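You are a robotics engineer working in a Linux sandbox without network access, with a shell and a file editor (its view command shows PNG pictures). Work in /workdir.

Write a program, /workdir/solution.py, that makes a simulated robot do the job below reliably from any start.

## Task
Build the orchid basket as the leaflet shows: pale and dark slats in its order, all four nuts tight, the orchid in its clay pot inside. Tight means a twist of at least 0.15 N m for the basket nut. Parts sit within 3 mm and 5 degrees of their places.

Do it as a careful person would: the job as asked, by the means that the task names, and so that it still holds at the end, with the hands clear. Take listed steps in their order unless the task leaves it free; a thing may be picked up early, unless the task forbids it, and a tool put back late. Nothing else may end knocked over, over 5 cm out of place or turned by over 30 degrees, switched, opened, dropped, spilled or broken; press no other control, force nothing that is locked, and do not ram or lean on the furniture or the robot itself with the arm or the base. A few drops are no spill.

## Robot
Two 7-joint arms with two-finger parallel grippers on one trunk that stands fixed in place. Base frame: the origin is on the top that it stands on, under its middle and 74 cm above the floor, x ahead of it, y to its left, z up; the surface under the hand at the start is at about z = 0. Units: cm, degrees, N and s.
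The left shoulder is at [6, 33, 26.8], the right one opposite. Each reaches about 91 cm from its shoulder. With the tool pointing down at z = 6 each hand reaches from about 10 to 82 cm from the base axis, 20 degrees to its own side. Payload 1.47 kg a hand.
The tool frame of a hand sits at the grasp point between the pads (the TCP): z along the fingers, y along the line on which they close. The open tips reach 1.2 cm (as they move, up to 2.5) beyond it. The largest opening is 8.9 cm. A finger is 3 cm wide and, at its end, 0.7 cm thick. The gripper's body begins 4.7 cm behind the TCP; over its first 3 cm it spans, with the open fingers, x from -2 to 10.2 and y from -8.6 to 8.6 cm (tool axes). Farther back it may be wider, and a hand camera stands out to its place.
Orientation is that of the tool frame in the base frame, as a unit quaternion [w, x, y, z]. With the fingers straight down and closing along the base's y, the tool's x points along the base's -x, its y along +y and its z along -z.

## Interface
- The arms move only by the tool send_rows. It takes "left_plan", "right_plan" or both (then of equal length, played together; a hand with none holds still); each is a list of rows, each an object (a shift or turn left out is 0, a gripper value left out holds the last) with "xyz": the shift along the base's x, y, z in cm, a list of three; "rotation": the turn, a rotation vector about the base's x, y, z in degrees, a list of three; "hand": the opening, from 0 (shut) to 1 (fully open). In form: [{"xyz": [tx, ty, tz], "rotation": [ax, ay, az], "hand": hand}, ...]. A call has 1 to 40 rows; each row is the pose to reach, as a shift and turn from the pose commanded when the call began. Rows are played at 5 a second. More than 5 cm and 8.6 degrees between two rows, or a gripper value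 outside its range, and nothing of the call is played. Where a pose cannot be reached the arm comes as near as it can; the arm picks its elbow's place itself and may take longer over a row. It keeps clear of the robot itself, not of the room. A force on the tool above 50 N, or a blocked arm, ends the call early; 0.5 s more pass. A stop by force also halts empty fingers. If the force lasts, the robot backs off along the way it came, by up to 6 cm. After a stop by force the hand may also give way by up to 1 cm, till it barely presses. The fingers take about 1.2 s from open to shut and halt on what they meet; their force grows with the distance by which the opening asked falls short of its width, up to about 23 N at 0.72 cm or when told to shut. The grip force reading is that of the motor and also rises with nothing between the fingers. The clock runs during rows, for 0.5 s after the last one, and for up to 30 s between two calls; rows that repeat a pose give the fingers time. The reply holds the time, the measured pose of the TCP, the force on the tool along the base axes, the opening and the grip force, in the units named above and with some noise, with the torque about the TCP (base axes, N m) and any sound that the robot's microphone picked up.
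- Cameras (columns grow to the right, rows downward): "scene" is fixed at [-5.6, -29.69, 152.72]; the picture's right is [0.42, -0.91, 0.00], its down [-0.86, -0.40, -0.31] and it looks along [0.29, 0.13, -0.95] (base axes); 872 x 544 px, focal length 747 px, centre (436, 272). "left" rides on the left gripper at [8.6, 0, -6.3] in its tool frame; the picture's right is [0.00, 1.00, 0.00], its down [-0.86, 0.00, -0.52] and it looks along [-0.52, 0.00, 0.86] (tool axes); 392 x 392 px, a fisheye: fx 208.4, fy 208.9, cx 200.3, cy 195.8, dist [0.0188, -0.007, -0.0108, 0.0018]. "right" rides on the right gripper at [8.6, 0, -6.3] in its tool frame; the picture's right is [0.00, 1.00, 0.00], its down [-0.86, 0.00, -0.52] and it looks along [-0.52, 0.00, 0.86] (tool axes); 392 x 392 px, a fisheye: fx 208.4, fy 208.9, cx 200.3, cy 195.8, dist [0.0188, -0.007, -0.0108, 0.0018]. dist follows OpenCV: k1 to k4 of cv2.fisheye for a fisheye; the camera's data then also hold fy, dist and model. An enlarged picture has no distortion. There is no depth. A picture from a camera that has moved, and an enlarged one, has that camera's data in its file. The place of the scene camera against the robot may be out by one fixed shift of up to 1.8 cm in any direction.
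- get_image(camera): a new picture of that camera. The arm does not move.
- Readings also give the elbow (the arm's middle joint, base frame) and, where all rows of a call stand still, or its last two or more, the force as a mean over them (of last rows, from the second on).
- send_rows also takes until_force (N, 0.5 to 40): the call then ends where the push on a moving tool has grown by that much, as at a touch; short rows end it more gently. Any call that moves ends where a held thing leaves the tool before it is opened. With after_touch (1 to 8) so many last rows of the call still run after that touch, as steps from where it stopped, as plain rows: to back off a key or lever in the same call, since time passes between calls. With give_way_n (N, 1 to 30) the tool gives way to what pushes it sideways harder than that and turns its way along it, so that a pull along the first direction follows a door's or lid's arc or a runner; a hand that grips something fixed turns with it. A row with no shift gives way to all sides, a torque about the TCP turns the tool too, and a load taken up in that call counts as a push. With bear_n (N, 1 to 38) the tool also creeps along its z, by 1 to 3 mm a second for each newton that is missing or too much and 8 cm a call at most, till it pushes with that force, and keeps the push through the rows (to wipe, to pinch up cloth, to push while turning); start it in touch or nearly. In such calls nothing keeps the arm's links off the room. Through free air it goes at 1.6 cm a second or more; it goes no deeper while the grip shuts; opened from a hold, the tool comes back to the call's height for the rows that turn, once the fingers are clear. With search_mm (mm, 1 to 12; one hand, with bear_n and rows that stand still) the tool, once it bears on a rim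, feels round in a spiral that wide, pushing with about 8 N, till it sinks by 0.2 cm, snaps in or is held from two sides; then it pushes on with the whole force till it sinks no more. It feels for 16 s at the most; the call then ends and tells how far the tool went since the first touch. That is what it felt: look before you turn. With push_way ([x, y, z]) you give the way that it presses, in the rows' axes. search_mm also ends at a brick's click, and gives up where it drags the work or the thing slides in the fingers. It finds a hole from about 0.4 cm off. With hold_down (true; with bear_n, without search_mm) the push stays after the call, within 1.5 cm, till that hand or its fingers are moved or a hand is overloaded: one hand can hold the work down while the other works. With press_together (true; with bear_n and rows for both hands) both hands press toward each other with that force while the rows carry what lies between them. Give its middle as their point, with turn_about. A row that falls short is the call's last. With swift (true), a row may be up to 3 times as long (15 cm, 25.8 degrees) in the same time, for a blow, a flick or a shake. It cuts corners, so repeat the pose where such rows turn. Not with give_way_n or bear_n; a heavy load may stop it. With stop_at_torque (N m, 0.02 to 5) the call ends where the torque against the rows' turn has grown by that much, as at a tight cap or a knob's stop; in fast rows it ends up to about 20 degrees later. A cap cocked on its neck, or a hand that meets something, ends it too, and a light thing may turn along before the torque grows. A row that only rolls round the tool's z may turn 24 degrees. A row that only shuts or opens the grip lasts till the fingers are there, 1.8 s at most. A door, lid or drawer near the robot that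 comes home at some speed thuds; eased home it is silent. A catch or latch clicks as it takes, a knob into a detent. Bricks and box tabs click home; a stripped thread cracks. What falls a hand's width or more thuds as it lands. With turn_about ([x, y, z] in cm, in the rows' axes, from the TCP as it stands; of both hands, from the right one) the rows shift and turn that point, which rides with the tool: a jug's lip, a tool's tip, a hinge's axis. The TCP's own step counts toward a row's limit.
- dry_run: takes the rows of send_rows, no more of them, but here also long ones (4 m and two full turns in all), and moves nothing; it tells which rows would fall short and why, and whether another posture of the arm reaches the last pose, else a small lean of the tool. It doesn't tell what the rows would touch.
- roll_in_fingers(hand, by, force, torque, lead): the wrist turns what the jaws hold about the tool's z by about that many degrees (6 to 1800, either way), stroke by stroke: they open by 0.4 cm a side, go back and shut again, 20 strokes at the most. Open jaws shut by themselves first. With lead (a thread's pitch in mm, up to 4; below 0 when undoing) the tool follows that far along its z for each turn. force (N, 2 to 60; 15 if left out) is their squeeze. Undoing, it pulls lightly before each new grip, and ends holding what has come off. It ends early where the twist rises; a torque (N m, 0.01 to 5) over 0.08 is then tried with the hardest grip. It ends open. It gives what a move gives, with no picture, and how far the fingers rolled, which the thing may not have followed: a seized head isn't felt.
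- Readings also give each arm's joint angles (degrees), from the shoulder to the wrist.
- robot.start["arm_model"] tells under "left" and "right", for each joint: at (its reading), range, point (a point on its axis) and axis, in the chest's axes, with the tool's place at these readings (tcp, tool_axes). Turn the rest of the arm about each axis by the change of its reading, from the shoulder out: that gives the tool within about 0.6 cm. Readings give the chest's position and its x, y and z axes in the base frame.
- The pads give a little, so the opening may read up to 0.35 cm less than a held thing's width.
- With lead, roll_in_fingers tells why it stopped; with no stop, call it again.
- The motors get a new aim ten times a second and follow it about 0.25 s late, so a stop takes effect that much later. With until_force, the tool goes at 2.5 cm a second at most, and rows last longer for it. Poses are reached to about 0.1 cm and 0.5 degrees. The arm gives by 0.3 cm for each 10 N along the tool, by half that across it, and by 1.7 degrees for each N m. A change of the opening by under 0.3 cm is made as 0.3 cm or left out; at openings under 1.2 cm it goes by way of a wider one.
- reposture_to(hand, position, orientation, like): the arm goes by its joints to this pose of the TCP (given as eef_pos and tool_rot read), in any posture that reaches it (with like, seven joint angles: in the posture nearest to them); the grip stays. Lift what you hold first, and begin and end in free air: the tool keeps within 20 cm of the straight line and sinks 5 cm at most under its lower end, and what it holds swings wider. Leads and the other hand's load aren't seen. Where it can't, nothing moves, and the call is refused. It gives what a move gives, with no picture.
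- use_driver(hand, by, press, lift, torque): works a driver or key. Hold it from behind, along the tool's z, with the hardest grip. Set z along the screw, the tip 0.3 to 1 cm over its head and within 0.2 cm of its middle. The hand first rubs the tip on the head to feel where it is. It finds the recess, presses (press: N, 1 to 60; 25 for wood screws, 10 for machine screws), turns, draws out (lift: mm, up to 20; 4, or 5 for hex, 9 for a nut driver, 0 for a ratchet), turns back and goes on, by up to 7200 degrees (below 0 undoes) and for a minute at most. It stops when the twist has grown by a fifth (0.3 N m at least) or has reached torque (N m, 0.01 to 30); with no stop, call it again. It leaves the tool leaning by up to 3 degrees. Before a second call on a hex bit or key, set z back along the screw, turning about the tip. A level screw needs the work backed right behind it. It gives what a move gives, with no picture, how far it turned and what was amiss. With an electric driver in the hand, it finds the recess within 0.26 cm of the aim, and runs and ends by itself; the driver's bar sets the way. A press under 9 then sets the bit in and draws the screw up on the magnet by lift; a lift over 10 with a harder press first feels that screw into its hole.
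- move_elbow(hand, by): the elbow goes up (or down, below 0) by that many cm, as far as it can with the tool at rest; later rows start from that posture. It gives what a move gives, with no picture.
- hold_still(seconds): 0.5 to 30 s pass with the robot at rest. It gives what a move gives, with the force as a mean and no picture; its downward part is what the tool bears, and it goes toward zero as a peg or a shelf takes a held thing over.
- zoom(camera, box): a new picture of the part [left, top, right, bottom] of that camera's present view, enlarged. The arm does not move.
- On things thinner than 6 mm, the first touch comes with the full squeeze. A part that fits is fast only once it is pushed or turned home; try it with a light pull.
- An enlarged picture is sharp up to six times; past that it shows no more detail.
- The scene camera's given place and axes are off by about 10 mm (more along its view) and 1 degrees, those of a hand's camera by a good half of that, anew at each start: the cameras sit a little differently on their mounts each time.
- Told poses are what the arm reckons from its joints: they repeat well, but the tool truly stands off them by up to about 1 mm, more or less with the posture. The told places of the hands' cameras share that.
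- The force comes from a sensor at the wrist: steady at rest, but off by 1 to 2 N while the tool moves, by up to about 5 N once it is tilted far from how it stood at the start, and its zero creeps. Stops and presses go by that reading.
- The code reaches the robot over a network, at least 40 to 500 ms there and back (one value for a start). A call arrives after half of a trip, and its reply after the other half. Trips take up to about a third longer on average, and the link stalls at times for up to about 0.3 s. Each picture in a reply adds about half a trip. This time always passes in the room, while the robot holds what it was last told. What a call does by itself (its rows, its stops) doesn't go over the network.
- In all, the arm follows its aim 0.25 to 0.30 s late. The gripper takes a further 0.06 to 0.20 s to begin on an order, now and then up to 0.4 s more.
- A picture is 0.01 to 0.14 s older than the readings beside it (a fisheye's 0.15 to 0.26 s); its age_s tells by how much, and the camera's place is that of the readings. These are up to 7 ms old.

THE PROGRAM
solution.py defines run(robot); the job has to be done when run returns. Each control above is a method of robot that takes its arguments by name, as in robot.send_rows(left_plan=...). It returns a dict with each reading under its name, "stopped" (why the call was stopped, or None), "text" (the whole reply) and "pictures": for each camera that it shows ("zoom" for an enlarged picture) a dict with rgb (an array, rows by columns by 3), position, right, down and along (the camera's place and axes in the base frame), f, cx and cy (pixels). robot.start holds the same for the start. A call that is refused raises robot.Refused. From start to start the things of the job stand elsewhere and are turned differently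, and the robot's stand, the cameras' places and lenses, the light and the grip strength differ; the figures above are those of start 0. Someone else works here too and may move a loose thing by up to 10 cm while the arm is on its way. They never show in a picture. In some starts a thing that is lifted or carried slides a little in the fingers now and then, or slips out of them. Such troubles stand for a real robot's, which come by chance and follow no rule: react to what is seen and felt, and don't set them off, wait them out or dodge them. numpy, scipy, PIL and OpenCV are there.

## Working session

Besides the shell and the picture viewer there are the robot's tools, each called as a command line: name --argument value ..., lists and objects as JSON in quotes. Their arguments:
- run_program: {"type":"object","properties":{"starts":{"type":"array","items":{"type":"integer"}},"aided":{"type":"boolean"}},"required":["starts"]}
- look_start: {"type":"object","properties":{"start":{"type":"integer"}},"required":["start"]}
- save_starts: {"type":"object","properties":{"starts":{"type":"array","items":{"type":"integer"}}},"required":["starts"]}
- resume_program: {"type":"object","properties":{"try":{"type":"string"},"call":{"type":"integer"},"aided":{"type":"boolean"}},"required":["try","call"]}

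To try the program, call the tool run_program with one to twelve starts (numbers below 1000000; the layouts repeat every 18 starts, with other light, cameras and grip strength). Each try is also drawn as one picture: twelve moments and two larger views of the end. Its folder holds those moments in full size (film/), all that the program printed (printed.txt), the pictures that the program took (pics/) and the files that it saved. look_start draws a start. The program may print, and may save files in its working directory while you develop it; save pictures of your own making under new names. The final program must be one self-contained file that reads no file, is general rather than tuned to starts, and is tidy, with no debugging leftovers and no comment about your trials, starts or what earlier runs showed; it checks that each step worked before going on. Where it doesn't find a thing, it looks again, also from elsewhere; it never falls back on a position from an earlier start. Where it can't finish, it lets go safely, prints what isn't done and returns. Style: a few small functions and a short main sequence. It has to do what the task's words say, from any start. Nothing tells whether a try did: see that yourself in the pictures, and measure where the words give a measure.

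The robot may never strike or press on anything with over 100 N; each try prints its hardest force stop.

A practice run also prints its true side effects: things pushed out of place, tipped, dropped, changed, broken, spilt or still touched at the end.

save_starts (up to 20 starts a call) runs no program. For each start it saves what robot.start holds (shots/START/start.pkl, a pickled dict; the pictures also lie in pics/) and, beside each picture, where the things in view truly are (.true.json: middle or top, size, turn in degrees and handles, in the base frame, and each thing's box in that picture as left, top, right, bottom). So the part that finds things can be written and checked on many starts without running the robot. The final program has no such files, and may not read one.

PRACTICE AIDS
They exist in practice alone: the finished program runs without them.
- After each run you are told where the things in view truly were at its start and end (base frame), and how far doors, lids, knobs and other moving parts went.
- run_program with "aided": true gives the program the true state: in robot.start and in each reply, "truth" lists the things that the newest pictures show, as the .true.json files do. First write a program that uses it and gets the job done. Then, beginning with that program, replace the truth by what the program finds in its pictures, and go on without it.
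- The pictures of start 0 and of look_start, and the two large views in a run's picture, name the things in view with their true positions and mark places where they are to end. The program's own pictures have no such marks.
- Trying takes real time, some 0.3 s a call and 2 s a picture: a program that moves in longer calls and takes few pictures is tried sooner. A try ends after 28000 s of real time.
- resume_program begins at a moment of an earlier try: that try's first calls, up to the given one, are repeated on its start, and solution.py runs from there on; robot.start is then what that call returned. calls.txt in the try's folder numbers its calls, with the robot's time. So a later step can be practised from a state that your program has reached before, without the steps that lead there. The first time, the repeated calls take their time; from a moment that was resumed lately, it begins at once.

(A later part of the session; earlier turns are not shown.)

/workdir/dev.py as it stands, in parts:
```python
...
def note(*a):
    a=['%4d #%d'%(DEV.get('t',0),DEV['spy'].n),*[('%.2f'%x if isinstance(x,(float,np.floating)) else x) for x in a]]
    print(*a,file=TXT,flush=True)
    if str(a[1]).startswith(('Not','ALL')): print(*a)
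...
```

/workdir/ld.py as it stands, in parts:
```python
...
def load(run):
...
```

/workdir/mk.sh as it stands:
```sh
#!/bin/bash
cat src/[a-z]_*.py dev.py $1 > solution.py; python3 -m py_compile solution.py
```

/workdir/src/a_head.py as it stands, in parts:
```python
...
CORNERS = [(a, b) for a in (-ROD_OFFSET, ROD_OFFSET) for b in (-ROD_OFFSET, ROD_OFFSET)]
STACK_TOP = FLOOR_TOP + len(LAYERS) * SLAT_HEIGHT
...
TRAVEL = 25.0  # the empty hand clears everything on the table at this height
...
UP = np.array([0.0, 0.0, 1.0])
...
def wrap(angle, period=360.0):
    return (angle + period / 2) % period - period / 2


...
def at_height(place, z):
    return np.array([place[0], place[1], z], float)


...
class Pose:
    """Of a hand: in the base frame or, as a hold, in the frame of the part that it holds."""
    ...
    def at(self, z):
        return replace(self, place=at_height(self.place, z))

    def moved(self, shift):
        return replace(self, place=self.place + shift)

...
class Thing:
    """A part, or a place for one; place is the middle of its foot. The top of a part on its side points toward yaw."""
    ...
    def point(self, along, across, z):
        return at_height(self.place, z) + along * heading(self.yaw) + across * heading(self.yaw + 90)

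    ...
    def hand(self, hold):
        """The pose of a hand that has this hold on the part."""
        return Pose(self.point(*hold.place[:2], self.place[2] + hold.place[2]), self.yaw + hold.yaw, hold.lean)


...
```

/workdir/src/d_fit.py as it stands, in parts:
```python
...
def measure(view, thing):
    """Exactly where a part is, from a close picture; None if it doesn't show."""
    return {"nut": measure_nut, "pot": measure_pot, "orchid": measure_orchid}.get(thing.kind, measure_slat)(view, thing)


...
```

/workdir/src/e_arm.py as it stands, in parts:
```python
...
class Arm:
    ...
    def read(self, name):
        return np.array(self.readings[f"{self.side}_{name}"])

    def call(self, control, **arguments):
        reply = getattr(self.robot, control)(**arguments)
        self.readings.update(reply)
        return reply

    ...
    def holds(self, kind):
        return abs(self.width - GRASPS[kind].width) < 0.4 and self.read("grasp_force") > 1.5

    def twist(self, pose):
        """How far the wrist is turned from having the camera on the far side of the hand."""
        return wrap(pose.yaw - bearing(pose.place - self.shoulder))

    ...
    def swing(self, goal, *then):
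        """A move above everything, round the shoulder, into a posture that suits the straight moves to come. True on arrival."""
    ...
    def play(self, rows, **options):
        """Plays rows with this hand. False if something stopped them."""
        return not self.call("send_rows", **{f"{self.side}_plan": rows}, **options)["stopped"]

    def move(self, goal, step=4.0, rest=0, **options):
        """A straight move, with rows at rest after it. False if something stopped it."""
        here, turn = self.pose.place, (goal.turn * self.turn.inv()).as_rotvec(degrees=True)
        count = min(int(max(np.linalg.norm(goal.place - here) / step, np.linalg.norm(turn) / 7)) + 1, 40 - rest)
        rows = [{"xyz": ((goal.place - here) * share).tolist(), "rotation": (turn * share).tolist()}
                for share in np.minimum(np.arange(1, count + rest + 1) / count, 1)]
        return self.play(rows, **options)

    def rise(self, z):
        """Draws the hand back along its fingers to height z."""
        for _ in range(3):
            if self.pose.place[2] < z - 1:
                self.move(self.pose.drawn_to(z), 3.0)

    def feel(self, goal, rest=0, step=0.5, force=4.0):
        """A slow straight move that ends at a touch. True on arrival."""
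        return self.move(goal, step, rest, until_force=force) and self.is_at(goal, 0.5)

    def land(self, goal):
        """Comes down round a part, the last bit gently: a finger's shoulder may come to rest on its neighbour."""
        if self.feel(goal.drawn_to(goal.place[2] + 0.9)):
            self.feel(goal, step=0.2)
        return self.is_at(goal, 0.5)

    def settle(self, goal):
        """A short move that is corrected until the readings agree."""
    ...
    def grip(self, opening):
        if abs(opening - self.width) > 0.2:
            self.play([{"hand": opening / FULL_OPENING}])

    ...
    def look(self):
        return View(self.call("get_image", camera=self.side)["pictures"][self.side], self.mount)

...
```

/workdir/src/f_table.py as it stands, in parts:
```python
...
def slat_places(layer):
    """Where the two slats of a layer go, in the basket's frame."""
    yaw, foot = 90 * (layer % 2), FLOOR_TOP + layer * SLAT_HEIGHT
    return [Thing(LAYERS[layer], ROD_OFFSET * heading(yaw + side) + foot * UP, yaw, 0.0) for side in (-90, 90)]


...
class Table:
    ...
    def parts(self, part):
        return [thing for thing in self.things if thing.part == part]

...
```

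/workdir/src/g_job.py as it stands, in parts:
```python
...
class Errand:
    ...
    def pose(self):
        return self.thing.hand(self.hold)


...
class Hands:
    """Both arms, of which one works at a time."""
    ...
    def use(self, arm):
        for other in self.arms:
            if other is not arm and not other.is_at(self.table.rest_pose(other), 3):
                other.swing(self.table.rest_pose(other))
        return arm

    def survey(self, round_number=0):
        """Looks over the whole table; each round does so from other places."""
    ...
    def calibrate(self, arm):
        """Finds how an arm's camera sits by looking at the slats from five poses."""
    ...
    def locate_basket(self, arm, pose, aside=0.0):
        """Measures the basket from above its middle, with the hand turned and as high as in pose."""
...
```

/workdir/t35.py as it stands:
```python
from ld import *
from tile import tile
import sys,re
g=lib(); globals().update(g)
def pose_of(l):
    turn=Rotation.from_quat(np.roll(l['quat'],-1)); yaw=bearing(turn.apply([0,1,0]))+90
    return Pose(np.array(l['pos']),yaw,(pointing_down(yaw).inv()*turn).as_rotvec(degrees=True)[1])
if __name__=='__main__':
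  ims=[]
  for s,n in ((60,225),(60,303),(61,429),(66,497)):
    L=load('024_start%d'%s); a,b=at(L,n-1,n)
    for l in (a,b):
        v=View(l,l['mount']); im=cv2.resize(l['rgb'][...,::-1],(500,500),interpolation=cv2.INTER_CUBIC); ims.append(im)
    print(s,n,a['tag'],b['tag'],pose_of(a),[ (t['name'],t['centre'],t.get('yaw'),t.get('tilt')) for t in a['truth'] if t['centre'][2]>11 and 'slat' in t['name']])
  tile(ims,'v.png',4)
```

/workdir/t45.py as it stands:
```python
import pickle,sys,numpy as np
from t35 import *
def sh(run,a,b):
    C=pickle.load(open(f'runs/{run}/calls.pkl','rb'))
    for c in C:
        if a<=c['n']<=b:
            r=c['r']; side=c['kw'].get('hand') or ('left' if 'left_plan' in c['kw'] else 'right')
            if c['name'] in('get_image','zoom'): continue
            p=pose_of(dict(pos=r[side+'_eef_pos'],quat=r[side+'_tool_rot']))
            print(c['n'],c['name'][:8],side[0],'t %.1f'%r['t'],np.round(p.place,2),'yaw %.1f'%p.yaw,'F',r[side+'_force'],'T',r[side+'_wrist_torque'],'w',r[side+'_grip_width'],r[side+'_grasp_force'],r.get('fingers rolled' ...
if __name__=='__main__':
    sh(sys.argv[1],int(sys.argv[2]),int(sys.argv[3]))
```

```bash
cd /workdir; cat exp8.py | head -30; echo ------; cat exp12.py | head -40; cat runs/026_start84/state.txt | cut -c1-1500; sed -n 668,674p runs/026_start84/calls.txt
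```

```text
def setup(robot):
    DEV['t']=robot.start['t']
    st=robot.start; pics=st['pictures']; st['pictures']={}
    h=Hands(robot); DEV['hands']=h
    h.arms[0].mount=np.array([0.3528, -0.3728, 0.4226, -0.6368, -0.0934, -0.0786]); h.arms[1].mount=np.array([-0.2603, 0.2874, -0.0436, -0.0824, -0.3004, -0.1584])
    T=h.table; T.basket=Thing('basket',np.array([35.96,-13.05,0]),90.15); T.stack=10.1; T.sides=[-75.46,49.24]
    T.leaflet=[np.array([56.,y,0]) for y in np.arange(-33,5,3.)]
    T.things=[Thing('nut',np.array([*p,0.])) for p in ((52,-22.66),(26.21,-38.7),(22.27,-52.12),(47.52,-49.37))]+[Thing('orchid',np.array([55.4,17.7,0]),105)]
    return h
def main(robot):
    h=setup(robot); T=h.table; L,R=h.arms
    T.things.append(Thing('dark',np.array([27.33,-42.2,0]),-1.4))
    SLAT_GRASP.offsets=(0.0,-1.5); SLAT_GRASP.leans=(0.0,)
    try: lay_slat(h,6,1)
    except Failed as e: note('failed',e)
    note('stack done')
    # nut pictures
    n=T.of_kind('nut'); n=min(n,key=lambda t:gap(t.place,(47.5,-49.4)))
    R.swing(Pose(at_height(n.place,25),0),3.8); T.take_in(R.look()); n=min(T.of_kind('nut'),key=lambda t:gap(t.place,(47.5,-49.4)))
    for dx,z,lean in((0,11,0),(-3,6,0),(-7,5,0),(0,5.5,0),(-9,6,35)):
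        R.move(Pose(n.point(dx,0,z),0,lean),1.0,rest=2,until_force=4.0); v=R.look(); R.zoom(v,n.box(1.6,2)); show(R,'nutpic')
    h.use(L)
    o=T.of_kind('orchid')[0]
    for yaw,d,s,z,lean in((15,0,0,31,0),(15,-6,0,31,0),(15,0,0,24,0),(15,-16,0,22,30),(15,-19,0,14,45),(-75,0,0,31,0)):
        p=Pose(Thing('',o.place,yaw).point(d,s,z),yaw,lean)
        L.swing(p.at(max(z,25)),3.5); L.move(p,1.0,rest=2,until_force=4.0); v=L.look(); L.zoom(v,np.r_[o.box(4,0),[o.point(10,0,21),o.point(-6,0,21)]]); show(L,'orchidpic')
    h.use(None); dump(h)
------
def drop(h,robot,kind,z,goals):
    T=h.table; e=h.fetch(goals); a=e.arm; P=e.thing.place
    a.move(a.pose.at(z),3.0); a.play([{'hand':(e.grasp.width+.35)/8.9}]); r=a.call('hold_still',seconds=1.5)
    a.grip(e.grasp.opening); a.feel(a.pose.at(max(z,14)),step=2); v=a.look(); a.zoom(v,Thing('',P).box(5,1)); a.rise(25)
    f=T.take_in(a.look()); note('dropped',kind,z,P,[(t.kind,t.place[:2]-P[:2],t.score) for t in f if t.kind==kind and gap(t.place,P)<15])
    T.things=[t for t in T.things if t.kind!=kind or gap(t.place,P)>5]; T.missed+=[(b,Pose(P,0.)) for b in h.arms]*5
def main(robot):
    h=Hands(robot); DEV['hands']=h; T=h.table
    try:
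        h.survey(); report(h)
        for a in h.arms: h.calibrate(a)
        study_floor(h); seat_pot(h); plant_orchid(h); print('pot and orchid done',DEV['t']); scene_zoom(robot,T.basket.place+UP*12,14)
        goals=Thing('nut',at_height(CORNERS[0],STACK_TOP),0,0.).turned()+Thing('nut',at_height(CORNERS[3],STACK_TOP),0,0.).turned()
        T.things.append(Thing('orchid',T.basket.place+2.2*UP,T.basket.yaw))
        for z in (10,20): drop(h,robot,'nut',z,goals)
    except (Failed,robot.Refused) as e: note('Not done',e)
    h.let_go(); dump(h)
{'things': [], 'basket': ('basket', [27.719636740536885, -10.562828332708422, 0.0], 87.36309337139359, 0.625), 'leaflet': [[58.48999966894928, 0.9523014802565548, 0.0], [58.48999966894928, -0.04769851974344519, 0.0], [58.23999966894928, -5.547698519743445, 0.0], [58.73999966894928, 5.702301480256555, 0.0], [58.48999966894928, -1.0476985197434452, 0.0], [58.23999966894928, -6.547698519743445, 0.0], [58.23999966894928, -4.547698519743445, 0.0], [58.73999966894928, 6.702301480256555, 0.0], [58.48999966894928, 1.9523014802565548, 0.0], [58.73999966894928, 4.702301480256555, 0.0], [58.48999966894928, -2.047698519743445, 0.0], [58.98999966894928, 8.702301480256555, 0.0], [58.23999966894928, -7.547698519743445, 0.0], [58.48999966894928, -3.047698519743445, 0.0], [58.73999966894928, 7.702301480256555, 0.0], [58.73999966894928, 3.702301480256555, 0.0], [58.98999966894928, 9.702301480256555, 0.0], [57.98999966894928, -8.797698519743445, 0.0], [59.23999966894928, 14.702301480256555, 0.0], [59.23999966894928, 13.702301480256555, 0.0], [59.23999966894928, 12.702301480256555, 0.0], [58.98999966894928, 10.702301480256555, 0.0], [59.23999966894928, 11.702301480256555, 0.0], [59.23999966894928, 15.702301480256555, 0.0], [59.23999966894928, 16.702301480256555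, 0.0], [57.98999966894928, -9.797698519743445, 0.0], [57.86999231404473, -20.461089419518544, 0.0], [58.11999231404473, -14.461089419518544, 0.0], [57.86999231404473, -21.461089419518544, 0.0], [58.11999231404473, -13.461089419518544, 0.0
668 2195.0 s get_image
669 2195.6 s zoom
670 2196.1 s get_image
671 2196.7 s zoom
672 2198.2 s reposture_to
673 2202.8 s send_rows
674 2204.3 s send_rows
```

```bash
cd /workdir
python3 - <<'E'
S=eval(open('runs/026_start84/state.txt').read())
open('setup84.py','w').write('''
S=%r
def setup(robot):
    DEV['t']=robot.start['t']; robot.start['pictures']={}
    h=Hands(robot); DEV['hands']=h; T=h.table
    for a,m in zip(h.arms,S['mounts']): a.mount=np.array(m)
    T.basket=Thing('basket',np.array([28.04,-10.77,0]),87.4); T.sides=S['sides']; h.arms[0].wall=T.sides[1]-1
    T.laid=[s for l in range(7) for s in slat_places(l)]; T.capped=list(CORNERS)
    T.things=[Thing('orchid',np.array([49.3,26.32,.5]),106.)]
    return h
def tz(a): return a.read('wrist_torque')[2]
def probe(a,step,limit,most):
    a.call('hold_still',seconds=0.6); t0=tz(a); y0=a.pose.yaw; out=[]
    for k in range(most):
        a.play([{'rotation':[0,0,step]}]*3); out.append('%%.1f:%%.2f'%%(wrap(a.pose.yaw-y0),tz(a)-t0))
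        if abs(tz(a)-t0)>limit: break
    note('PROBE',step,'t0',t0,' '.join(out),'F',a.read('force'),'w',a.width)
def onto(h,corner,yaw):
    a=h.use(h.arms[1]); T=h.table
    h.locate_basket(a,Pose(at_height(T.basket.place,TRAVEL),27.))
    p=Pose(T.basket.point(*corner,STACK_TOP+2.9),yaw); a.grip(3.8)
    ok=a.swing(p.at(TRAVEL)) and a.feel(p.moved(3*UP)) and a.settle(p.moved(3*UP)) and a.land(p)
    note('onto',corner,ok,a.pose); return a
'''%{k:S[k] for k in('mounts','sides')})
E
cat > exp17.py <<'E'
def main(robot):
    h=setup(robot)
    for corner in [(-6.,-6.),(-6.,6.),(6.,-6.)]:
        a=onto(h,corner,40.); a.grip(0.0); probe(a,-3.,0.2,25); a.grip(3.8); a.rise(TRAVEL)
    a=onto(h,(-6.,-6.),10.); a.grip(0.0); probe(a,2.,0.4,20); probe(a,-2.,0.25,25); a.grip(3.8); a.rise(TRAVEL)
    h.locate_basket(a,Pose(at_height(h.table.basket.place,TRAVEL),27.))
E
./mk.sh "setup84.py exp17.py"
```

```text
(no output)
```

resume_program --try "026_start84" --call 672 --aided true

```text
start 84: the program ran to its end; ended at 2366 s after 106 calls; force stops 0; side effects: none; picture: runs/027_start84/film.png
truly, at the start (base frame, cm): basket floor middle [28.2, -10.7, 5.7], turned -90.0 degrees; clay pot middle [50.1, 14.2, 3.8], turned 69.0 degrees; orchid middle [48.8, 28.0, 10.5], turned -75.0 degrees; pale basket slat middle [27.9, 11.6, 0.6], turned 4.0 degrees; pale basket slat middle [21.1, 3.6, 0.6], turned -5.0 degrees; pale basket slat middle [32.5, 22.8, 0.6], turned -30.0 degrees; pale basket slat middle [30.1, 49.3, 0.6], turned -175.0 degrees; dark basket slat middle [41.1, -10.1, 0.6], turned 80.0 degrees; dark basket slat middle [33.9, -23.1, 0.6], turned 3.0 degrees; dark basket slat middle [47.1, -26.2, 0.6], turned 93.0 degrees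; dark basket slat middle [25.6, -29.2, 0.6], turned 5.0 degrees; pale basket slat middle [30.8, 30.5, 0.6], turned -1.0 degrees; pale basket slat middle [23.8, 37.9, 0.6], turned 16.0 degrees; pale basket slat middle [55.3, -35.2, 0.6], turned -120.0 degrees; pale basket slat middle [39.3, -43.2, 0.6], turned -171.0 degrees; dark basket slat middle [19.9, -37.8, 0.6], turned 165.0 degrees
truly, at the end (base frame, cm): basket floor middle [28.0, -10.8, 5.7], turned -93.0 degrees; clay pot middle [27.9, -10.9, 5.5], turned 97.0 degrees; orchid middle [48.8, 28.0, 10.5], turned -75.0 degrees; pale basket slat middle [27.8, -16.8, 3.5], turned -3.0 degrees; pale basket slat middle [34.0, -11.1, 2.3], turned 87.0 degrees; pale basket slat middle [28.4, -4.9, 3.5], turned -3.0 degrees; pale basket slat middle [27.8, -16.7, 8.3], turned 177.0 degrees; dark basket slat middle [34.1, -11.1, 4.7], turned 87.0 degrees; dark basket slat middle [22.0, -10.5, 4.7], turned 87.0 degrees; dark basket slat middle [28.3, -4.9, 5.9], turned -3.0 degrees; dark basket slat middle [34.0, -11.1, 9.5], turned 87.0 degrees; pale basket slat middle [22.1, -10.6, 7.1], turned -93.0 degrees; pale basket slat middle [28.4, -4.9, 8.3], turned -3.0 degrees; pale basket slat middle [34.1, -11.1, 7.1], turned -93.0 degrees; pale basket slat middle [22.0, -10.4, 2.3], turned -93.0 degrees; dark basket slat middle [22.0, -10.5, 9.5], turned -93.0 degrees
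max elbow y 27.61 side 58.81903578202511 cpu 6 {'reposture_to': 20, 'get_image': 0, 'zoom': 0, 'send_rows': 138, 'hold_still': 7}
```

```bash
cd /workdir; ls runs | tail -3; cut -c1-700 runs/027_start84/notes.txt
```

```text
026_start86
026_start88
027_start84
2199 #2    basket [ 28.04 -10.67] 87.40 0.60
2199 #3    basket [ 28.06 -10.76] 87.47 0.95
2212 #8 onto (-6.0, -6.0) True Pose(place=array([ 33.8 , -16.99,  13.02]), yaw=np.float64(39.7702935456089), lean=np.float64(-0.10780228384950037))
2226 #17 PROBE -3.00 t0 0.10 -2.6:0.13 -6.0:0.08 -8.8:0.04 -11.6:-0.05 -14.9:-0.04 -18.3:-0.08 -21.0:-0.21 F [ 1.6 -0.2  0.9] w 2.45
2231 #21    basket [ 28.06 -10.76] 87.47 0.60
2231 #22    basket [ 28.05 -10.76] 87.36 0.96
2243 #27 onto (-6.0, 6.0) True Pose(place=array([ 21.78, -16.52,  12.99]), yaw=np.float64(39.87809583361903), lean=np.float64(0.0))
2248 #30 PROBE -3.00 t0 0.00 -2.9:0.29 F [0.4 0.8 0.8] w 2.45
2253 #34    basket [ 28.05 -10.76] 87.36 0.60
2253 #35    basket [ 28.08 -10.8 ] 87.65 0.99
2267 #40 onto (6.0, -6.0) True Pose(place=array([34.34, -5.  , 12.99]), yaw=np.float64(39.98575116239268), lean=np.float64(0.10765532458112138))
2276 #46 PROBE -3.00 t0 -0.08 -2.7:0.13 -5.8:0.15 -8.7:0.18 -11.4:0.34 F [0.8 0.6 0.8] w 2.45
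2281 #50    basket [ 28.08 -10.8 ] 87.65 0.60
2281 #51    basket [ 28.06 -10.82] 87.52 0.97
2294 #56 onto (-6.0, -6.0) True Pose(place=array([ 33.75, -17.15,  13.01]), yaw=np.float64(9.641645234024537), lean=np.float64(0.12387385923404748))
2327 #78 PROBE 2.00 t0 0.13 1.7:-0.10 3.9:-0.10 5.4:-0.16 7.4:-0.23 9.6:-0.26 11.4:-0.27 13.6:-0.31 15.8:-0.28 17.8:-0.15 19.7:-0.11 21.9:-0.24 23.8:-0.15 25.9:-0.17 27.7:-0.21 29.8:-0.13 31.7:-0.05 34.0:-0.16 35.8:-0.16 37.8:-0.11 39.7:-0.12 F [0.8 2.7 1.2] w 2.45
2358 #99 PROBE -2.00 t0 0.02 -1.9:0.05 -3.6:0.00 -5.6:0.00 -7.6:0.09 -9.7:0.06 -11.6:-0.07 -13.7:0.08 -15.7:-0.04 -17.6:0.06 -19.6:0.13 -21.5:0.17 -23.5:0.02 -25.3:0.09 -27.3:0.22 -29.4:0.24 -31.2:0.25 -33.4:0.14 -35.3:0.07 -37.5:0.14 -39.2:0.32 F [1.  0.1 1.1] w 2.45
2363 #103    basket [ 28.06 -10.82] 87.52 0.60
2363 #104    basket [ 28.08 -10.86] 87.29 0.94
```

```bash
cd /workdir
cat > t46.py <<'E'
import pickle,glob,numpy as np
for f in sorted(glob.glob('runs/02[1346]_start*/calls.pkl')):
    C=pickle.load(open(f,'rb'))
    for i,c in enumerate(C):
        for side in('left','right'):
            p=c['kw'].get(side+'_plan')
            if p and 'hand' in p[1] and abs(p[1]['hand']*8.9-1.0)<.01:
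                out=[]
                for d in C[i:i+4]:
                    r=d['r']; out.append('z%.1f w%.2f g%.1f Fz%.1f %s'%(r[side+'_eef_pos'][2],r[side+'_grip_width'],r[side+'_grasp_force'],r[side+'_force'][2],'LEFT' if 'left the tool' in (r['stopped'] or '') else ''))
                print(f[5:16],c['n'],side[0],' | '.join(out))
E
python3 t46.py; grep -h "pick orchid" runs/020*/notes.txt runs/021*/notes.txt | cut -c1-140
```

```text
021_start26 112 r z18.3 w1.15 g3.8 Fz0.1  | z25.3 w1.12 g3.9 Fz-0.3  | z31.9 w1.12 g3.3 Fz-0.4  | z31.9 w1.12 g4.1 Fz0.0 
021_start36 103 l z18.0 w1.20 g4.3 Fz0.4  | z25.0 w1.15 g4.1 Fz-0.3  | z32.0 w1.15 g3.5 Fz-0.2  | z32.0 w1.15 g3.4 Fz-0.3 
021_start40 111 r z18.0 w1.18 g5.6 Fz0.0  | z25.0 w1.10 g4.8 Fz-0.6  | z32.0 w1.10 g4.6 Fz-0.3  | z32.0 w1.10 g4.6 Fz-0.3 
021_start42 108 l z18.0 w1.21 g4.2 Fz1.0  | z25.0 w1.17 g3.6 Fz-0.1  | z32.0 w1.17 g3.7 Fz0.1  | z32.0 w1.17 g4.1 Fz0.2 
021_start43 113 l z18.0 w1.11 g7.7 Fz-0.1  | z23.4 w0.97 g0.1 Fz0.0 LEFT | z32.0 w0.97 g0.0 Fz-0.4  | z33.5 w0.97 g0.1 Fz-0.1 
021_start43 151 l z17.9 w1.08 g11.2 Fz0.3  | z25.0 w1.11 g3.4 Fz-0.3  | z32.0 w1.11 g3.7 Fz-0.9  | z32.0 w1.11 g3.1 Fz-0.5 
021_start46 106 l z18.0 w1.16 g4.9 Fz-0.3  | z25.0 w1.16 g4.6 Fz-0.7  | z31.9 w1.16 g4.6 Fz-1.1  | z32.0 w1.16 g4.7 Fz-0.6 
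021_start48 104 l z18.1 w1.13 g5.0 Fz0.2  | z25.1 w1.13 g5.1 Fz-0.5  | z32.0 w1.13 g4.7 Fz-0.5  | z32.0 w1.13 g4.4 Fz-0.4 
021_start49 109 l z18.1 w1.20 g4.0 Fz0.8  | z25.0 w1.17 g3.4 Fz0.1  | z32.0 w1.17 g2.3 Fz-0.2  | z32.0 w1.17 g2.9 Fz0.1 
021_start50 104 l z17.9 w1.21 g3.8 Fz0.5  | z25.0 w1.17 g3.2 Fz-0.5  | z32.0 w1.17 g3.6 Fz-0.4  | z32.0 w1.17 g3.7 Fz-0.3 
021_start53 111 l z18.1 w1.15 g3.8 Fz-0.1  | z25.1 w1.12 g3.2 Fz-0.9  | z32.0 w1.12 g4.0 Fz-0.7  | z32.0 w1.12 g2.9 Fz-0.6 
2367 #834    pick orchid left [45.36 18.18 18.  ] yaw 95.00 tw 115.62 hold -0.30 0.00 cost 19.86 w 1.12 True
 276 #114    pick orchid right [45.49 17.62 18.25] yaw 97.00 tw 44.94 hold -0.72 12.00 cost 34.68 w 1.12 True
 266 #105    pick orchid left [54.42 18.41 18.  ] yaw -63.00 tw -46.23 hold -0.30 0.00 cost 21.66 w 1.15 True
 262 #113    pick orchid right [44.23 15.01 18.  ] yaw 68.00 tw 16.54 hold -0.30 0.00 cost 22.49 w 1.10 True
 278 #110    pick orchid left [49.1  17.19 18.  ] yaw -90.00 tw -69.87 hold -0.30 0.00 cost 21.64 w 1.17 True
 253 #115    pick orchid left [45.07 51.64 18.  ] yaw -91.00 tw -116.49 hold -0.30 0.00 cost 22.27 w 0.97 True
 337 #153    pick orchid left [45.23 51.62 18.  ] yaw 88.00 tw 62.62 hold -0.30 0.00 cost 23.55 w 1.11 True
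 265 #108    pick orchid left [53.32 18.21 18.  ] yaw -97.00 tw -79.65 hold -0.30 0.00 cost 22.27 w 1.16 True
 241 #106    pick orchid left [49.22 26.24 18.  ] yaw -77.00 tw -68.09 hold -0.30 0.00 cost 21.19 w 1.13 True
 275 #111    pick orchid left [56.03 20.87 18.  ] yaw -66.00 tw -52.37 hold -0.30 0.00 cost 21.65 w 1.17 True
 244 #106    pick orchid left [48.38 20.38 18.  ] yaw -91.00 tw -74.43 hold -0.30 0.00 cost 21.61 w 1.17 True
 251 #113    pick orchid left [46.33 51.59 18.  ] yaw -99.00 tw -123.76 hold -0.30 0.00 cost 22.17 w 1.12 TrueTraceback (most recent call last):
  File "/workdir/t46.py", line 10, in <module>
    r=d['r']; out.append('z%.1f w%.2f g%.1f Fz%.1f %s'%(r[side+'_eef_pos'][2],r[side+'_grip_width'],r[side+'_grasp_force'],r[side+'_force'][2],'LEFT' if 'left the tool' in (r['stopped'] or '') else ''))
                                                        ~^^^^^^^^^^^^^^^^^
KeyError: 'left_eef_pos'
```

View /workdir/runs/026_start88/film.png

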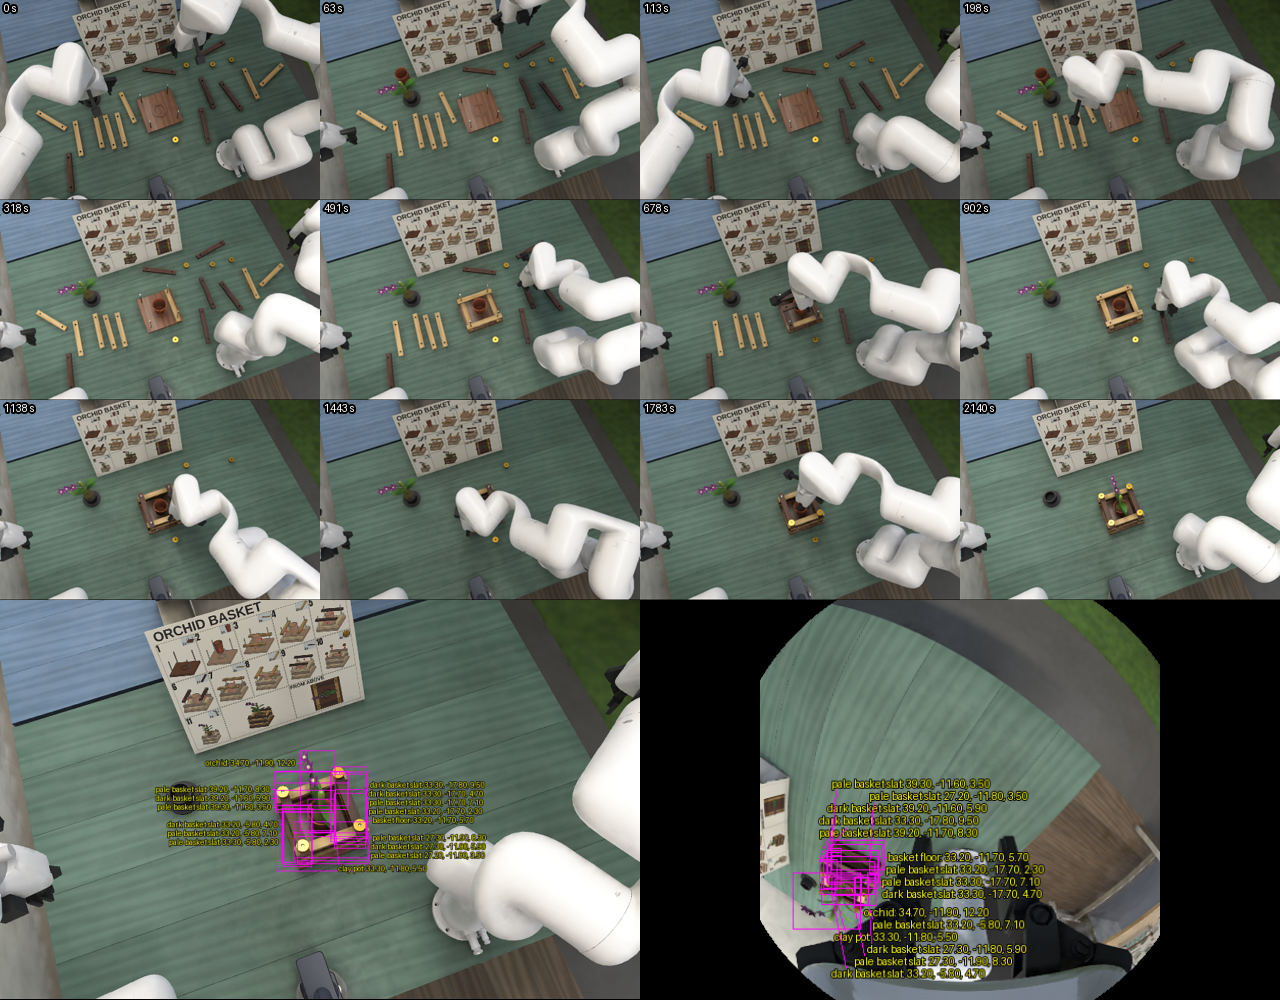

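```bash
cd /workdir; sed -i "s/r=d\['r'\]; out.append/r=d['r']\n                    if side+'_eef_pos' in r: out.append/; s/runs\/02\[1346\]/runs\/02[46]/" t46.py; python3 t46.py; for s in 75 86 88; do echo == $s; awk '/cane/{f=1} f' runs/026_start$s/notes.txt | cut -c1-200; done
```

```text
024_start54 787 l z18.0 w1.12 g12.7 Fz-0.7  | z25.0 w1.01 g0.1 Fz-1.2 LEFT | z32.0 w1.01 g0.1 Fz-0.8 
024_start54 801 l z18.1 w1.12 g5.0 Fz-0.3  | z25.0 w1.12 g4.7 Fz-1.5  | z32.0 w1.12 g4.6 Fz-1.4  | z32.1 w1.12 g4.4 Fz-1.1 
024_start56 663 l z18.0 w1.20 g4.0 Fz0.0  | z25.2 w1.15 g3.3 Fz0.0  | z31.9 w1.15 g3.4 Fz-0.6  | z32.0 w1.15 g3.4 Fz-0.6 
024_start60 842 l z18.0 w1.13 g3.2 Fz-1.0  | z25.1 w1.17 g3.7 Fz-1.3  | z31.9 w1.17 g3.8 Fz-1.6  | z31.9 w1.17 g4.0 Fz-0.8 
024_start61 847 l z17.9 w1.16 g6.3 Fz1.1  | z25.1 w1.12 g5.3 Fz0.1  | z31.9 w1.12 g4.9 Fz0.3  | z32.0 w1.12 g4.6 Fz0.0 
024_start66 794 l z18.0 w1.10 g5.0 Fz-0.7  | z25.0 w1.10 g4.5 Fz-1.0  | z32.1 w1.10 g4.7 Fz-1.3  | z32.0 w1.10 g4.7 Fz-1.2 
024_start67 670 l z18.1 w1.12 g6.1 Fz-0.9  | z25.0 w1.12 g4.3 Fz-0.9  | z32.0 w1.12 g5.1 Fz-1.3  | z32.0 w1.12 g5.1 Fz-0.7 
024_start69 744 l z18.0 w1.11 g3.7 Fz0.5  | z25.1 w1.00 g0.0 Fz0.2 LEFT | z32.0 w0.97 g0.1 Fz0.3 
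024_start69 757 l z18.0 w1.11 g4.2 Fz0.6  | z25.0 w1.16 g4.2 Fz-0.4  | z32.1 w1.16 g4.3 Fz-0.3  | z32.0 w1.11 g4.4 Fz-0.1 
024_start71 713 l z18.0 w1.15 g5.0 Fz0.9  | z25.0 w1.12 g4.4 Fz0.1  | z32.0 w1.12 g4.3 Fz0.1  | z32.0 w1.12 g4.3 Fz0.3 
024_start71 731 l z19.7 w1.15 g3.7 Fz0.8  | z19.7 w1.15 g4.0 Fz0.7  | z19.7 w3.53 g0.1 Fz0.9  | z32.0 w3.53 g0.0 Fz0.9 
026_start73 737 l z18.1 w1.15 g4.1 Fz-0.6  | z25.0 w1.15 g3.0 Fz-1.2  | z32.0 w1.15 g3.0 Fz-1.1  | z32.0 w1.15 g3.3 Fz-1.0 
026_start75 694 l z18.0 w1.12 g0.6 Fz-2.4  | z18.0 w3.48 g0.2 Fz-2.5  | z32.0 w3.48 g0.1 Fz-2.6 
026_start75 711 r z18.0 w1.12 g5.3 Fz1.1  | z25.0 w1.12 g5.2 Fz-0.3  | z32.0 w1.12 g4.1 Fz0.3  | z32.0 w1.12 g4.6 Fz0.3 
026_start76 764 l z18.0 w1.17 g3.7 Fz0.2  | z25.0 w1.17 g4.0 Fz-0.6  | z32.0 w1.17 g3.8 Fz-0.5  | z32.0 w1.17 g2.6 Fz-0.2 
026_start77 779 l z18.0 w1.15 g3.5 Fz0.2  | z25.0 w1.15 g3.5 Fz-0.8  | z31.9 w1.15 g3.5 Fz-0.7  | z32.1 w1.15 g3.4 Fz-0.6 
026_start79 729 l z18.0 w1.16 g4.3 Fz0.4  | z25.0 w1.11 g3.6 Fz-0.2  | z32.0 w1.11 g3.2 Fz-0.3  | z32.0 w1.11 g3.5 Fz0.0 
026_start80 795 l z18.0 w1.11 g3.7 Fz0.1  | z24.9 w1.15 g4.0 Fz-0.7  | z32.1 w1.15 g3.4 Fz-0.4  | z32.1 w1.15 g4.0 Fz-0.8 
026_start81 685 r z17.9 w1.12 g5.4 Fz-0.5  | z25.0 w1.12 g4.8 Fz-1.2  | z32.1 w1.12 g4.3 Fz-0.9  | z32.0 w1.12 g5.0 Fz-0.9 
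026_start82 666 l z18.0 w1.16 g3.9 Fz-0.3  | z25.1 w1.16 g3.0 Fz-1.2  | z32.0 w1.16 g3.1 Fz-1.2  | z32.0 w1.16 g3.2 Fz-0.9 
026_start83 690 l z18.0 w1.12 g5.8 Fz0.2  | z25.1 w1.12 g5.2 Fz-0.5  | z31.9 w1.12 g5.3 Fz-0.6  | z32.0 w1.12 g5.4 Fz-0.6 
026_start84 713 l z18.0 w1.13 g5.1 Fz0.2  | z25.1 w1.13 g5.1 Fz-0.4  | z32.0 w1.13 g4.6 Fz0.1  | z32.0 w1.13 g4.6 Fz0.3 
026_start86 644 l z18.1 w1.04 g16.7 Fz-0.1  | z22.9 w1.08 g0.6 Fz-0.3 LEFT | z32.0 w0.99 g0.1 Fz-0.5 
026_start86 657 l z18.0 w1.12 g1.9 Fz-0.3  | z25.1 w1.12 g3.6 Fz-0.9  | z31.9 w1.12 g3.6 Fz-1.0  | z32.0 w1.12 g3.3 Fz-0.9 
026_start88 674 l z18.0 w1.07 g14.7 Fz0.0  | z21.9 w0.87 g0.1 Fz-0.3 LEFT | z32.0 w0.87 g0.0 Fz-0.5 
026_start88 687 l z18.0 w1.07 g10.7 Fz0.0  | z21.6 w0.93 g0.2 Fz-0.4 LEFT | z32.0 w0.93 g0.0 Fz-0.1 
026_start88 704 r z18.2 w1.13 g5.4 Fz0.7  | z25.2 w1.13 g4.8 Fz0.1  | z32.0 w1.13 g4.3 Fz0.2  | z32.0 w1.13 g4.6 Fz0.4 
== 75
2085 #690    cane 0.27 Thing(kind='orchid', place=array([49.34, 11.35,  0.5 ]), yaw=np.float64(107.0), score=np.float32(0.32101938))
2093 #694    not gripped 1.12
2096 #696    pick orchid left [49.43 11.07 18.  ] yaw -73.00 tw -46.20 hold -0.30 0.00 cost 21.98 w 3.48 True LOST
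2113 #707    cane 0.25 Thing(kind='orchid', place=array([49.16, 11.38,  0.5 ]), yaw=np.float64(105.0), score=np.float32(0.60064477))
2123 #713    pick orchid right [49.23 11.09 18.  ] yaw 105.00 tw 59.45 hold -0.30 0.00 cost 21.99 w 1.12 True 
2127 #716    basket [ 38.86 -19.69] 79.01 0.56
2127 #717    basket [ 39.12 -19.85] 79.67 0.95
2137 #721    orchid seated [0.08 0.01 0.  ] [ 0.4 -1.1  1.4] [0.15 0.02 0.  ] [ 21.3 -20.4  -0.2 142.7   0.1  57.3 -58.7]
2139 #724    cane 0.35 Thing(kind='orchid', place=array([ 39.07, -19.85,   2.2 ]), yaw=np.float64(79.0), score=np.float32(0.5861196))
2139 #724    orchid is at (array([-0.05,  0.  , -0.  ]), np.float64(-0.6704494478095739))
2139 #725    cane 0.34 Thing(kind='orchid', place=array([ 39.12, -19.85,   2.2 ]), yaw=np.float64(79.0), score=np.float32(0.57664424))
2139 #725 ALL DONE
== 86
1918 #640    cane 0.25 Thing(kind='orchid', place=array([48.45, 20.57,  0.5 ]), yaw=np.float64(92.0), score=np.float32(0.29895934))
1927 #645 STOP 645 send_rows stopped in row 3 (left hand): the held thing left the tool; the commanded pose is now the measured one [48.46, 20.33, 22.9] [25.81, -62.85, 34.0]
1929 #646    pick orchid left [48.46 20.27 18.  ] yaw -88.00 tw -71.31 hold -0.30 0.00 cost 21.56 w 0.99 True LOST
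1938 #652    cane 0.24 Thing(kind='orchid', place=array([48.62, 20.39,  0.5 ]), yaw=np.float64(91.0), score=np.float32(0.31773892))
1950 #659    pick orchid left [48.62 20.09 18.  ] yaw -89.00 tw -72.14 hold -0.30 0.00 cost 27.59 w 1.12 True 
1953 #661    basket [ 35.64 -12.73] 89.72 0.60
1953 #662    basket [ 35.72 -12.66] 90.64 0.93
1963 #666    orchid seated [ 0.09 -0.05 -0.05] [-0.8  0.   2. ] [-0.04 -0.12  0.  ] [ 55.4  16.3   1.8 101.5  -0.6  62.1 -32. ]
1966 #669    cane 0.25 Thing(kind='orchid', place=array([ 35.67, -12.86,   2.2 ]), yaw=np.float64(90.0), score=np.float32(0.36633015))
1966 #669    orchid is at (array([-0.05, -0.2 , -0.  ]), np.float64(-0.6396640442147827))
1966 #670    cane 0.23 Thing(kind='orchid', place=array([ 35.77, -12.91,   2.2 ]), yaw=np.float64(90.0), score=np.float32(0.37366495))
1966 #670 ALL DONE
== 88
2049 #670    cane 0.27 Thing(kind='orchid', place=array([49.9 , 15.29,  0.5 ]), yaw=np.float64(98.0), score=np.float32(0.58570385))
2060 #675 STOP 675 send_rows stopped in row 3 (left hand): the held thing left the tool; the commanded pose is now the measured one [49.82, 15.01, 21.95] [25.06, -63.68, 33.99]
2062 #676    pick orchid left [49.94 15.   18.  ] yaw 98.00 tw 120.30 hold -0.30 0.00 cost 22.55 w 0.87 True LOST
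2075 #683    cane 0.22 Thing(kind='orchid', place=array([49.94, 15.18,  0.5 ]), yaw=np.float64(100.0), score=np.float32(0.30741948))
2084 #688 STOP 688 send_rows stopped in row 3 (left hand): the held thing left the tool; the commanded pose is now the measured one [50.0, 14.86, 21.58] [25.06, -63.68, 33.99]
2086 #689    pick orchid left [49.99 14.88 18.  ] yaw -80.00 tw -57.60 hold -0.30 0.00 cost 23.58 w 0.93 True LOST
2106 #700    cane 0.22 Thing(kind='orchid', place=array([49.84, 15.27,  0.5 ]), yaw=np.float64(97.0), score=np.float32(0.543172))
2117 #706    pick orchid right [49.92 14.56 18.25] yaw 97.00 tw 49.72 hold -0.72 12.00 cost 28.85 w 1.13 True 
2121 #709    basket [ 33.17 -11.8 ] 0.05 0.58
2121 #710    basket [ 33.2  -11.85] 0.13 0.95
2132 #715    orchid seated [0.06 0.08 0.01] [-0.5  0.4  1. ] [-0.05 -0.05 -0.03] [ 45.1 -30.8  -1.9 152.8 -12.2  49.9  50.6]
2135 #718    cane 0.34 Thing(kind='orchid', place=array([ 33.1, -11.9,   2.2]), yaw=np.float64(1.0), score=np.float32(0.5464758))
2135 #718    orchid is at (array([-0.1 , -0.05, -0.  ]), np.float64(0.8656890491171509))
2135 #719    cane 0.31 Thing(kind='orchid', place=array([ 33.05, -11.9 ,   2.2 ]), yaw=np.float64(1.0), score=np.float32(0.55247563))
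2135 #719 ALL DONE
```

```bash
cd /workdir; for a in "026_start88 671 677" "026_start88 685 690" "026_start88 702 706" "026_start86 642 647" "026_start86 655 659" "026_start75 692 696" "024_start54 785 789" "024_start69 742 746" "026_start84 711 715"; do echo "== $a"; python3 t45.py $a 2>&1 | cut -c1-150; done; sed -n 1,40p ld.py
```

```text
== 026_start88 671 677
671 send_row l t 2051.6 [49.9  15.01 24.45] yaw 98.3 F [0.2, -0.2, 0.1] T [0.03, 0.01, -0.01] w 3.48 0.0 None 
672 send_row l t 2055.4 [50.03 14.98 19.04] yaw 97.9 F [0.4, -0.2, -0.1] T [0.01, 0.05, -0.02] w 3.48 0.0 None 
673 send_row l t 2057.3 [49.85 15.   17.98] yaw 97.9 F [0.3, -0.1, 0.1] T [0.0, 0.04, -0.01] w 3.48 0.2 None 
674 send_row l t 2059.4 [49.94 14.98 17.99] yaw 97.9 F [0.6, -0.3, 0.0] T [0.04, 0.08, -0.02] w 1.07 14.7 None 
675 send_row l t 2060.5 [49.82 15.01 21.95] yaw 97.9 F [0.3, -0.2, -0.3] T [0.03, 0.05, -0.01] w 0.87 0.1 None stopped in row 3 (left hand): the held 
676 send_row l t 2062.0 [49.84 15.   32.05] yaw 97.9 F [0.5, -0.4, -0.5] T [0.05, 0.07, -0.02] w 0.87 0.0 None 
== 026_start88 685 690
685 send_row l t 2080.1 [50.03 14.88 18.91] yaw -79.9 F [0.5, -0.4, 0.1] T [0.05, 0.06, -0.02] w 3.48 0.0 None 
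686 send_row l t 2081.8 [49.98 14.9  17.97] yaw -79.9 F [0.4, -0.1, -0.1] T [0.02, 0.05, -0.02] w 3.48 0.0 None 
687 send_row l t 2083.9 [49.98 14.88 17.98] yaw -79.9 F [0.2, -0.2, 0.0] T [0.03, 0.01, -0.02] w 1.07 10.7 None 
688 send_row l t 2084.9 [50.   14.86 21.58] yaw -79.9 F [0.2, -0.1, -0.4] T [0.01, 0.02, -0.02] w 0.93 0.2 None stopped in row 3 (left hand): the held
689 send_row l t 2086.3 [49.94 14.92 32.01] yaw -79.9 F [0.4, -0.4, -0.1] T [0.05, 0.05, -0.02] w 0.93 0.0 None 
== 026_start88 702 706
702 send_row r t 2111.2 [49.91 14.36 19.13] yaw 96.9 F [-0.1, 0.3, 0.7] T [-0.04, -0.02, 0.0] w 3.45 0.1 None 
703 send_row r t 2112.9 [49.98 14.51 18.26] yaw 96.8 F [-0.1, 0.3, 0.5] T [-0.05, -0.02, 0.01] w 3.45 0.0 None 
704 send_row r t 2114.4 [49.97 14.5  18.24] yaw 97.4 F [0.0, 0.4, 0.7] T [-0.07, 0.0, 0.01] w 1.13 5.4 None 
705 send_row r t 2115.9 [49.91 14.56 25.24] yaw 96.9 F [-0.2, 0.3, 0.1] T [-0.06, -0.02, -0.01] w 1.13 4.8 None 
706 send_row r t 2117.3 [50.07 13.22 32.  ] yaw 96.9 F [-0.1, 0.3, 0.2] T [-0.08, -0.03, 0.0] w 1.13 4.3 None 
== 026_start86 642 647
642 send_row l t 1922.8 [48.52 20.26 18.9 ] yaw -87.7 F [-0.5, 0.2, -0.2] T [-0.02, -0.08, 0.0] w 3.49 0.0 None 
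643 send_row l t 1924.4 [48.41 20.27 18.  ] yaw -88.3 F [-0.8, 0.2, -0.2] T [-0.02, -0.12, 0.0] w 3.49 0.0 None 
644 send_row l t 1926.3 [48.4  20.27 18.05] yaw -88.3 F [-0.8, 0.2, -0.1] T [-0.04, -0.12, 0.0] w 1.04 16.7 None 
645 send_row l t 1927.3 [48.46 20.33 22.9 ] yaw -88.3 F [-0.5, 0.7, -0.3] T [-0.1, -0.07, 0.01] w 1.08 0.6 None stopped in row 3 (left hand): the held
646 send_row l t 1929.5 [48.55 20.27 31.96] yaw -88.3 F [-0.7, 0.3, -0.5] T [-0.03, -0.1, 0.01] w 0.99 0.1 None 
== 026_start86 655 659
655 send_row l t 1944.4 [48.64 20.12 18.93] yaw -88.9 F [-0.7, 0.3, -0.3] T [-0.04, -0.12, 0.0] w 3.49 0.0 None 
656 send_row l t 1946.0 [48.58 20.13 17.94] yaw -89.4 F [-0.6, 0.3, -0.2] T [-0.04, -0.09, 0.01] w 3.49 0.1 None 
657 send_row l t 1948.0 [48.57 20.14 17.97] yaw -89.4 F [-0.7, 0.3, -0.3] T [-0.04, -0.11, 0.01] w 1.12 1.9 None 
658 send_row l t 1949.3 [48.64 20.06 25.06] yaw -88.9 F [-0.4, 0.1, -0.9] T [-0.02, -0.07, 0.0] w 1.12 3.6 None 
659 send_row l t 1950.5 [48.62 20.04 31.93] yaw -88.9 F [-0.6, 0.2, -1.0] T [-0.02, -0.1, 0.0] w 1.12 3.6 None 
== 026_start75 692 696
692 send_row l t 2089.6 [49.44 10.97 18.91] yaw -73.3 F [-0.7, 1.0, -2.2] T [-0.14, -0.09, 0.02] w 3.48 0.2 None 
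693 send_row l t 2091.2 [49.46 11.07 17.98] yaw -72.8 F [-0.5, 0.7, -2.2] T [-0.11, -0.06, 0.01] w 3.48 0.0 None 
694 send_row l t 2093.2 [49.47 11.07 17.96] yaw -72.8 F [-0.4, 0.7, -2.4] T [-0.11, -0.04, 0.01] w 1.12 0.6 None 
695 send_row l t 2094.4 [49.47 11.07 17.96] yaw -72.8 F [-0.6, 0.9, -2.5] T [-0.13, -0.08, 0.01] w 3.48 0.2 None 
696 send_row l t 2096.0 [49.43 11.05 31.97] yaw -72.8 F [-0.8, 0.3, -2.6] T [-0.03, -0.11, 0.02] w 3.48 0.1 None 
== 024_start54 785 789
785 send_row l t 2305.6 [54.55 18.37 18.85] yaw -62.3 F [0.2, -0.5, -0.4] T [0.07, 0.02, 0.01] w 3.69 0.1 None 
786 send_row l t 2307.5 [54.53 18.37 18.04] yaw -61.8 F [0.3, -0.1, -0.5] T [0.03, 0.03, 0.0] w 3.69 0.1 None 
787 send_row l t 2309.3 [54.52 18.38 18.03] yaw -61.8 F [0.2, 0.0, -0.7] T [0.02, 0.04, 0.0] w 1.12 12.7 None 
788 send_row l t 2310.8 [54.48 18.39 24.99] yaw -61.8 F [0.3, -0.3, -1.2] T [0.07, 0.03, 0.01] w 1.01 0.1 None stopped in row 4 (left hand): the held 
789 send_row l t 2312.2 [54.5  18.43 31.96] yaw -61.8 F [0.5, -0.2, -0.8] T [0.05, 0.07, 0.01] w 1.01 0.1 None 
== 024_start69 742 746
742 send_row l t 2150.4 [52.37 20.85 18.86] yaw -79.1 F [-0.2, 0.3, 0.7] T [-0.06, -0.04, -0.05] w 3.48 0.1 None 
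743 send_row l t 2152.1 [52.44 20.98 18.03] yaw -79.1 F [-0.5, 0.3, 0.5] T [-0.06, -0.09, -0.05] w 3.48 0.2 None 
744 send_row l t 2153.8 [52.41 20.98 18.01] yaw -79.1 F [-0.4, -0.1, 0.5] T [0.01, -0.05, -0.05] w 1.11 3.7 None 
745 send_row l t 2155.1 [52.41 20.98 25.1 ] yaw -79.1 F [-0.2, 0.5, 0.2] T [-0.08, -0.03, -0.06] w 1.0 0.0 None stopped in row 4 (left hand): the held
746 send_row l t 2156.4 [52.38 20.99 31.98] yaw -79.1 F [-0.4, 0.4, 0.3] T [-0.07, -0.07, -0.05] w 0.97 0.1 None 
== 026_start84 711 715
711 send_row l t 2304.8 [49.37 26.02 18.87] yaw -74.1 F [0.6, -0.2, 0.5] T [0.04, 0.06, 0.01] w 3.43 0.0 None 
712 send_row l t 2306.6 [49.41 26.03 18.01] yaw -74.2 F [0.2, 0.1, 0.4] T [0.0, 0.01, 0.01] w 3.43 0.1 None 
713 send_row l t 2308.3 [49.4  26.04 17.99] yaw -74.2 F [0.0, 0.3, 0.2] T [-0.03, -0.02, 0.0] w 1.13 5.1 None 
714 send_row l t 2310.0 [49.38 26.08 25.06] yaw -74.2 F [0.5, 0.0, -0.4] T [0.0, 0.04, -0.01] w 1.13 5.1 None 
715 send_row l t 2311.5 [49.37 26.08 32.  ] yaw -74.2 F [0.9, 0.0, 0.1] T [0.0, 0.07, 0.0] w 1.13 4.6 None 
import glob,pickle,cv2,numpy as np
def lib():
    g={}; exec(''.join(open(f).read() for f in sorted(glob.glob('src/*.py'))),g); g['note']=print; return g
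def load(run):
    run=glob.glob('runs/%s*'%run)[0]
    L=pickle.load(open(run+'/log.pkl','rb'))
    F=[f for f in sorted(glob.glob(run+'/pics/*.png'),key=lambda f:int(f.split('/')[-1].split('_')[0])) if '/000_' not in f]
    k=0
    for l in L:
        import json
        while k<len(F):
            f=F[k]; k+=1
            j=f[:-3]+'json'
            try: J=json.load(open(j))
            except Exception: continue
            if np.allclose(J['position'],l['position'],atol=.03) and abs(J['f']-l['f'])<.5: break
        l['file']=f; l['rgb']=cv2.imread(f)[...,::-1]
    return L
np.set_printoptions(precision=2, suppress=True, linewidth=170)
def at(L,*ns): return [min(L,key=lambda l:abs(l['n']-n)) for n in ns]
def draw(v,P=None,s=2,crop=None,g=1.0):
    im=cv2.resize((255*(v.rgb[...,::-1]/255)**g).astype(np.uint8),None,fx=s,fy=s,interpolation=cv2.INTER_CUBIC)
    if P is not None:
        for q in v.pixel(P).reshape(-1,2): cv2.circle(im,tuple(np.round((q+.5)*s-.5).astype(int).tolist()),1,(0,0,255),-1)
    if crop: im=im[int(crop[1]*s):int(crop[3]*s),int(crop[0]*s):int(crop[2]*s)]
    return im
```

```bash
cd /workdir; cat > exp18.py <<'E'
def main(robot):
    h=Hands(robot); DEV['hands']=h; T=h.table
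    h.survey(); a=h.arms[0]; h.calibrate(a); h.use(a)
    o=T.parts('orchid')[0]; hold=Pose(np.array([-.3,0,17.5]),180.,0.)
    if abs(a.twist(o.hand(hold)))>120: hold=Pose(np.array([-.3,0,17.5]),0.,0.)
    def rd(): return 'w%.2f g%.1f'%(a.width,a.read('grasp_force'))
    for k in range(12):
        mode=k%3; a.grip(3.5); p=o.hand(hold); a.swing(p.at(25.5)); a.feel(p.at(25.5),rest=2)
        o=measure(a.look(),o) or o; p=o.hand(hold)
        if not(a.settle(p.at(24.5)) and a.land(p)): note('no land'); continue
        t=DEV['t']; a.grip(0.85 if mode==2 else 1.0); out=['dt %.1f'%(DEV['t']-t),rd()]
        if mode==1:
            for _ in range(4): a.call('hold_still',seconds=0.5); out.append(rd())
        ok=a.move(p.moved(5*UP),2.0); out.append('| up %s %s'%(ok,rd())); a.call('hold_still',seconds=1.0); out.append(rd())
        note('GRIP',mode,*out)
        if a.holds('orchid'): a.feel(p)
        a.grip(3.5); a.rise(25)
E
./mk.sh exp18.py
```

```text
(no output)
```

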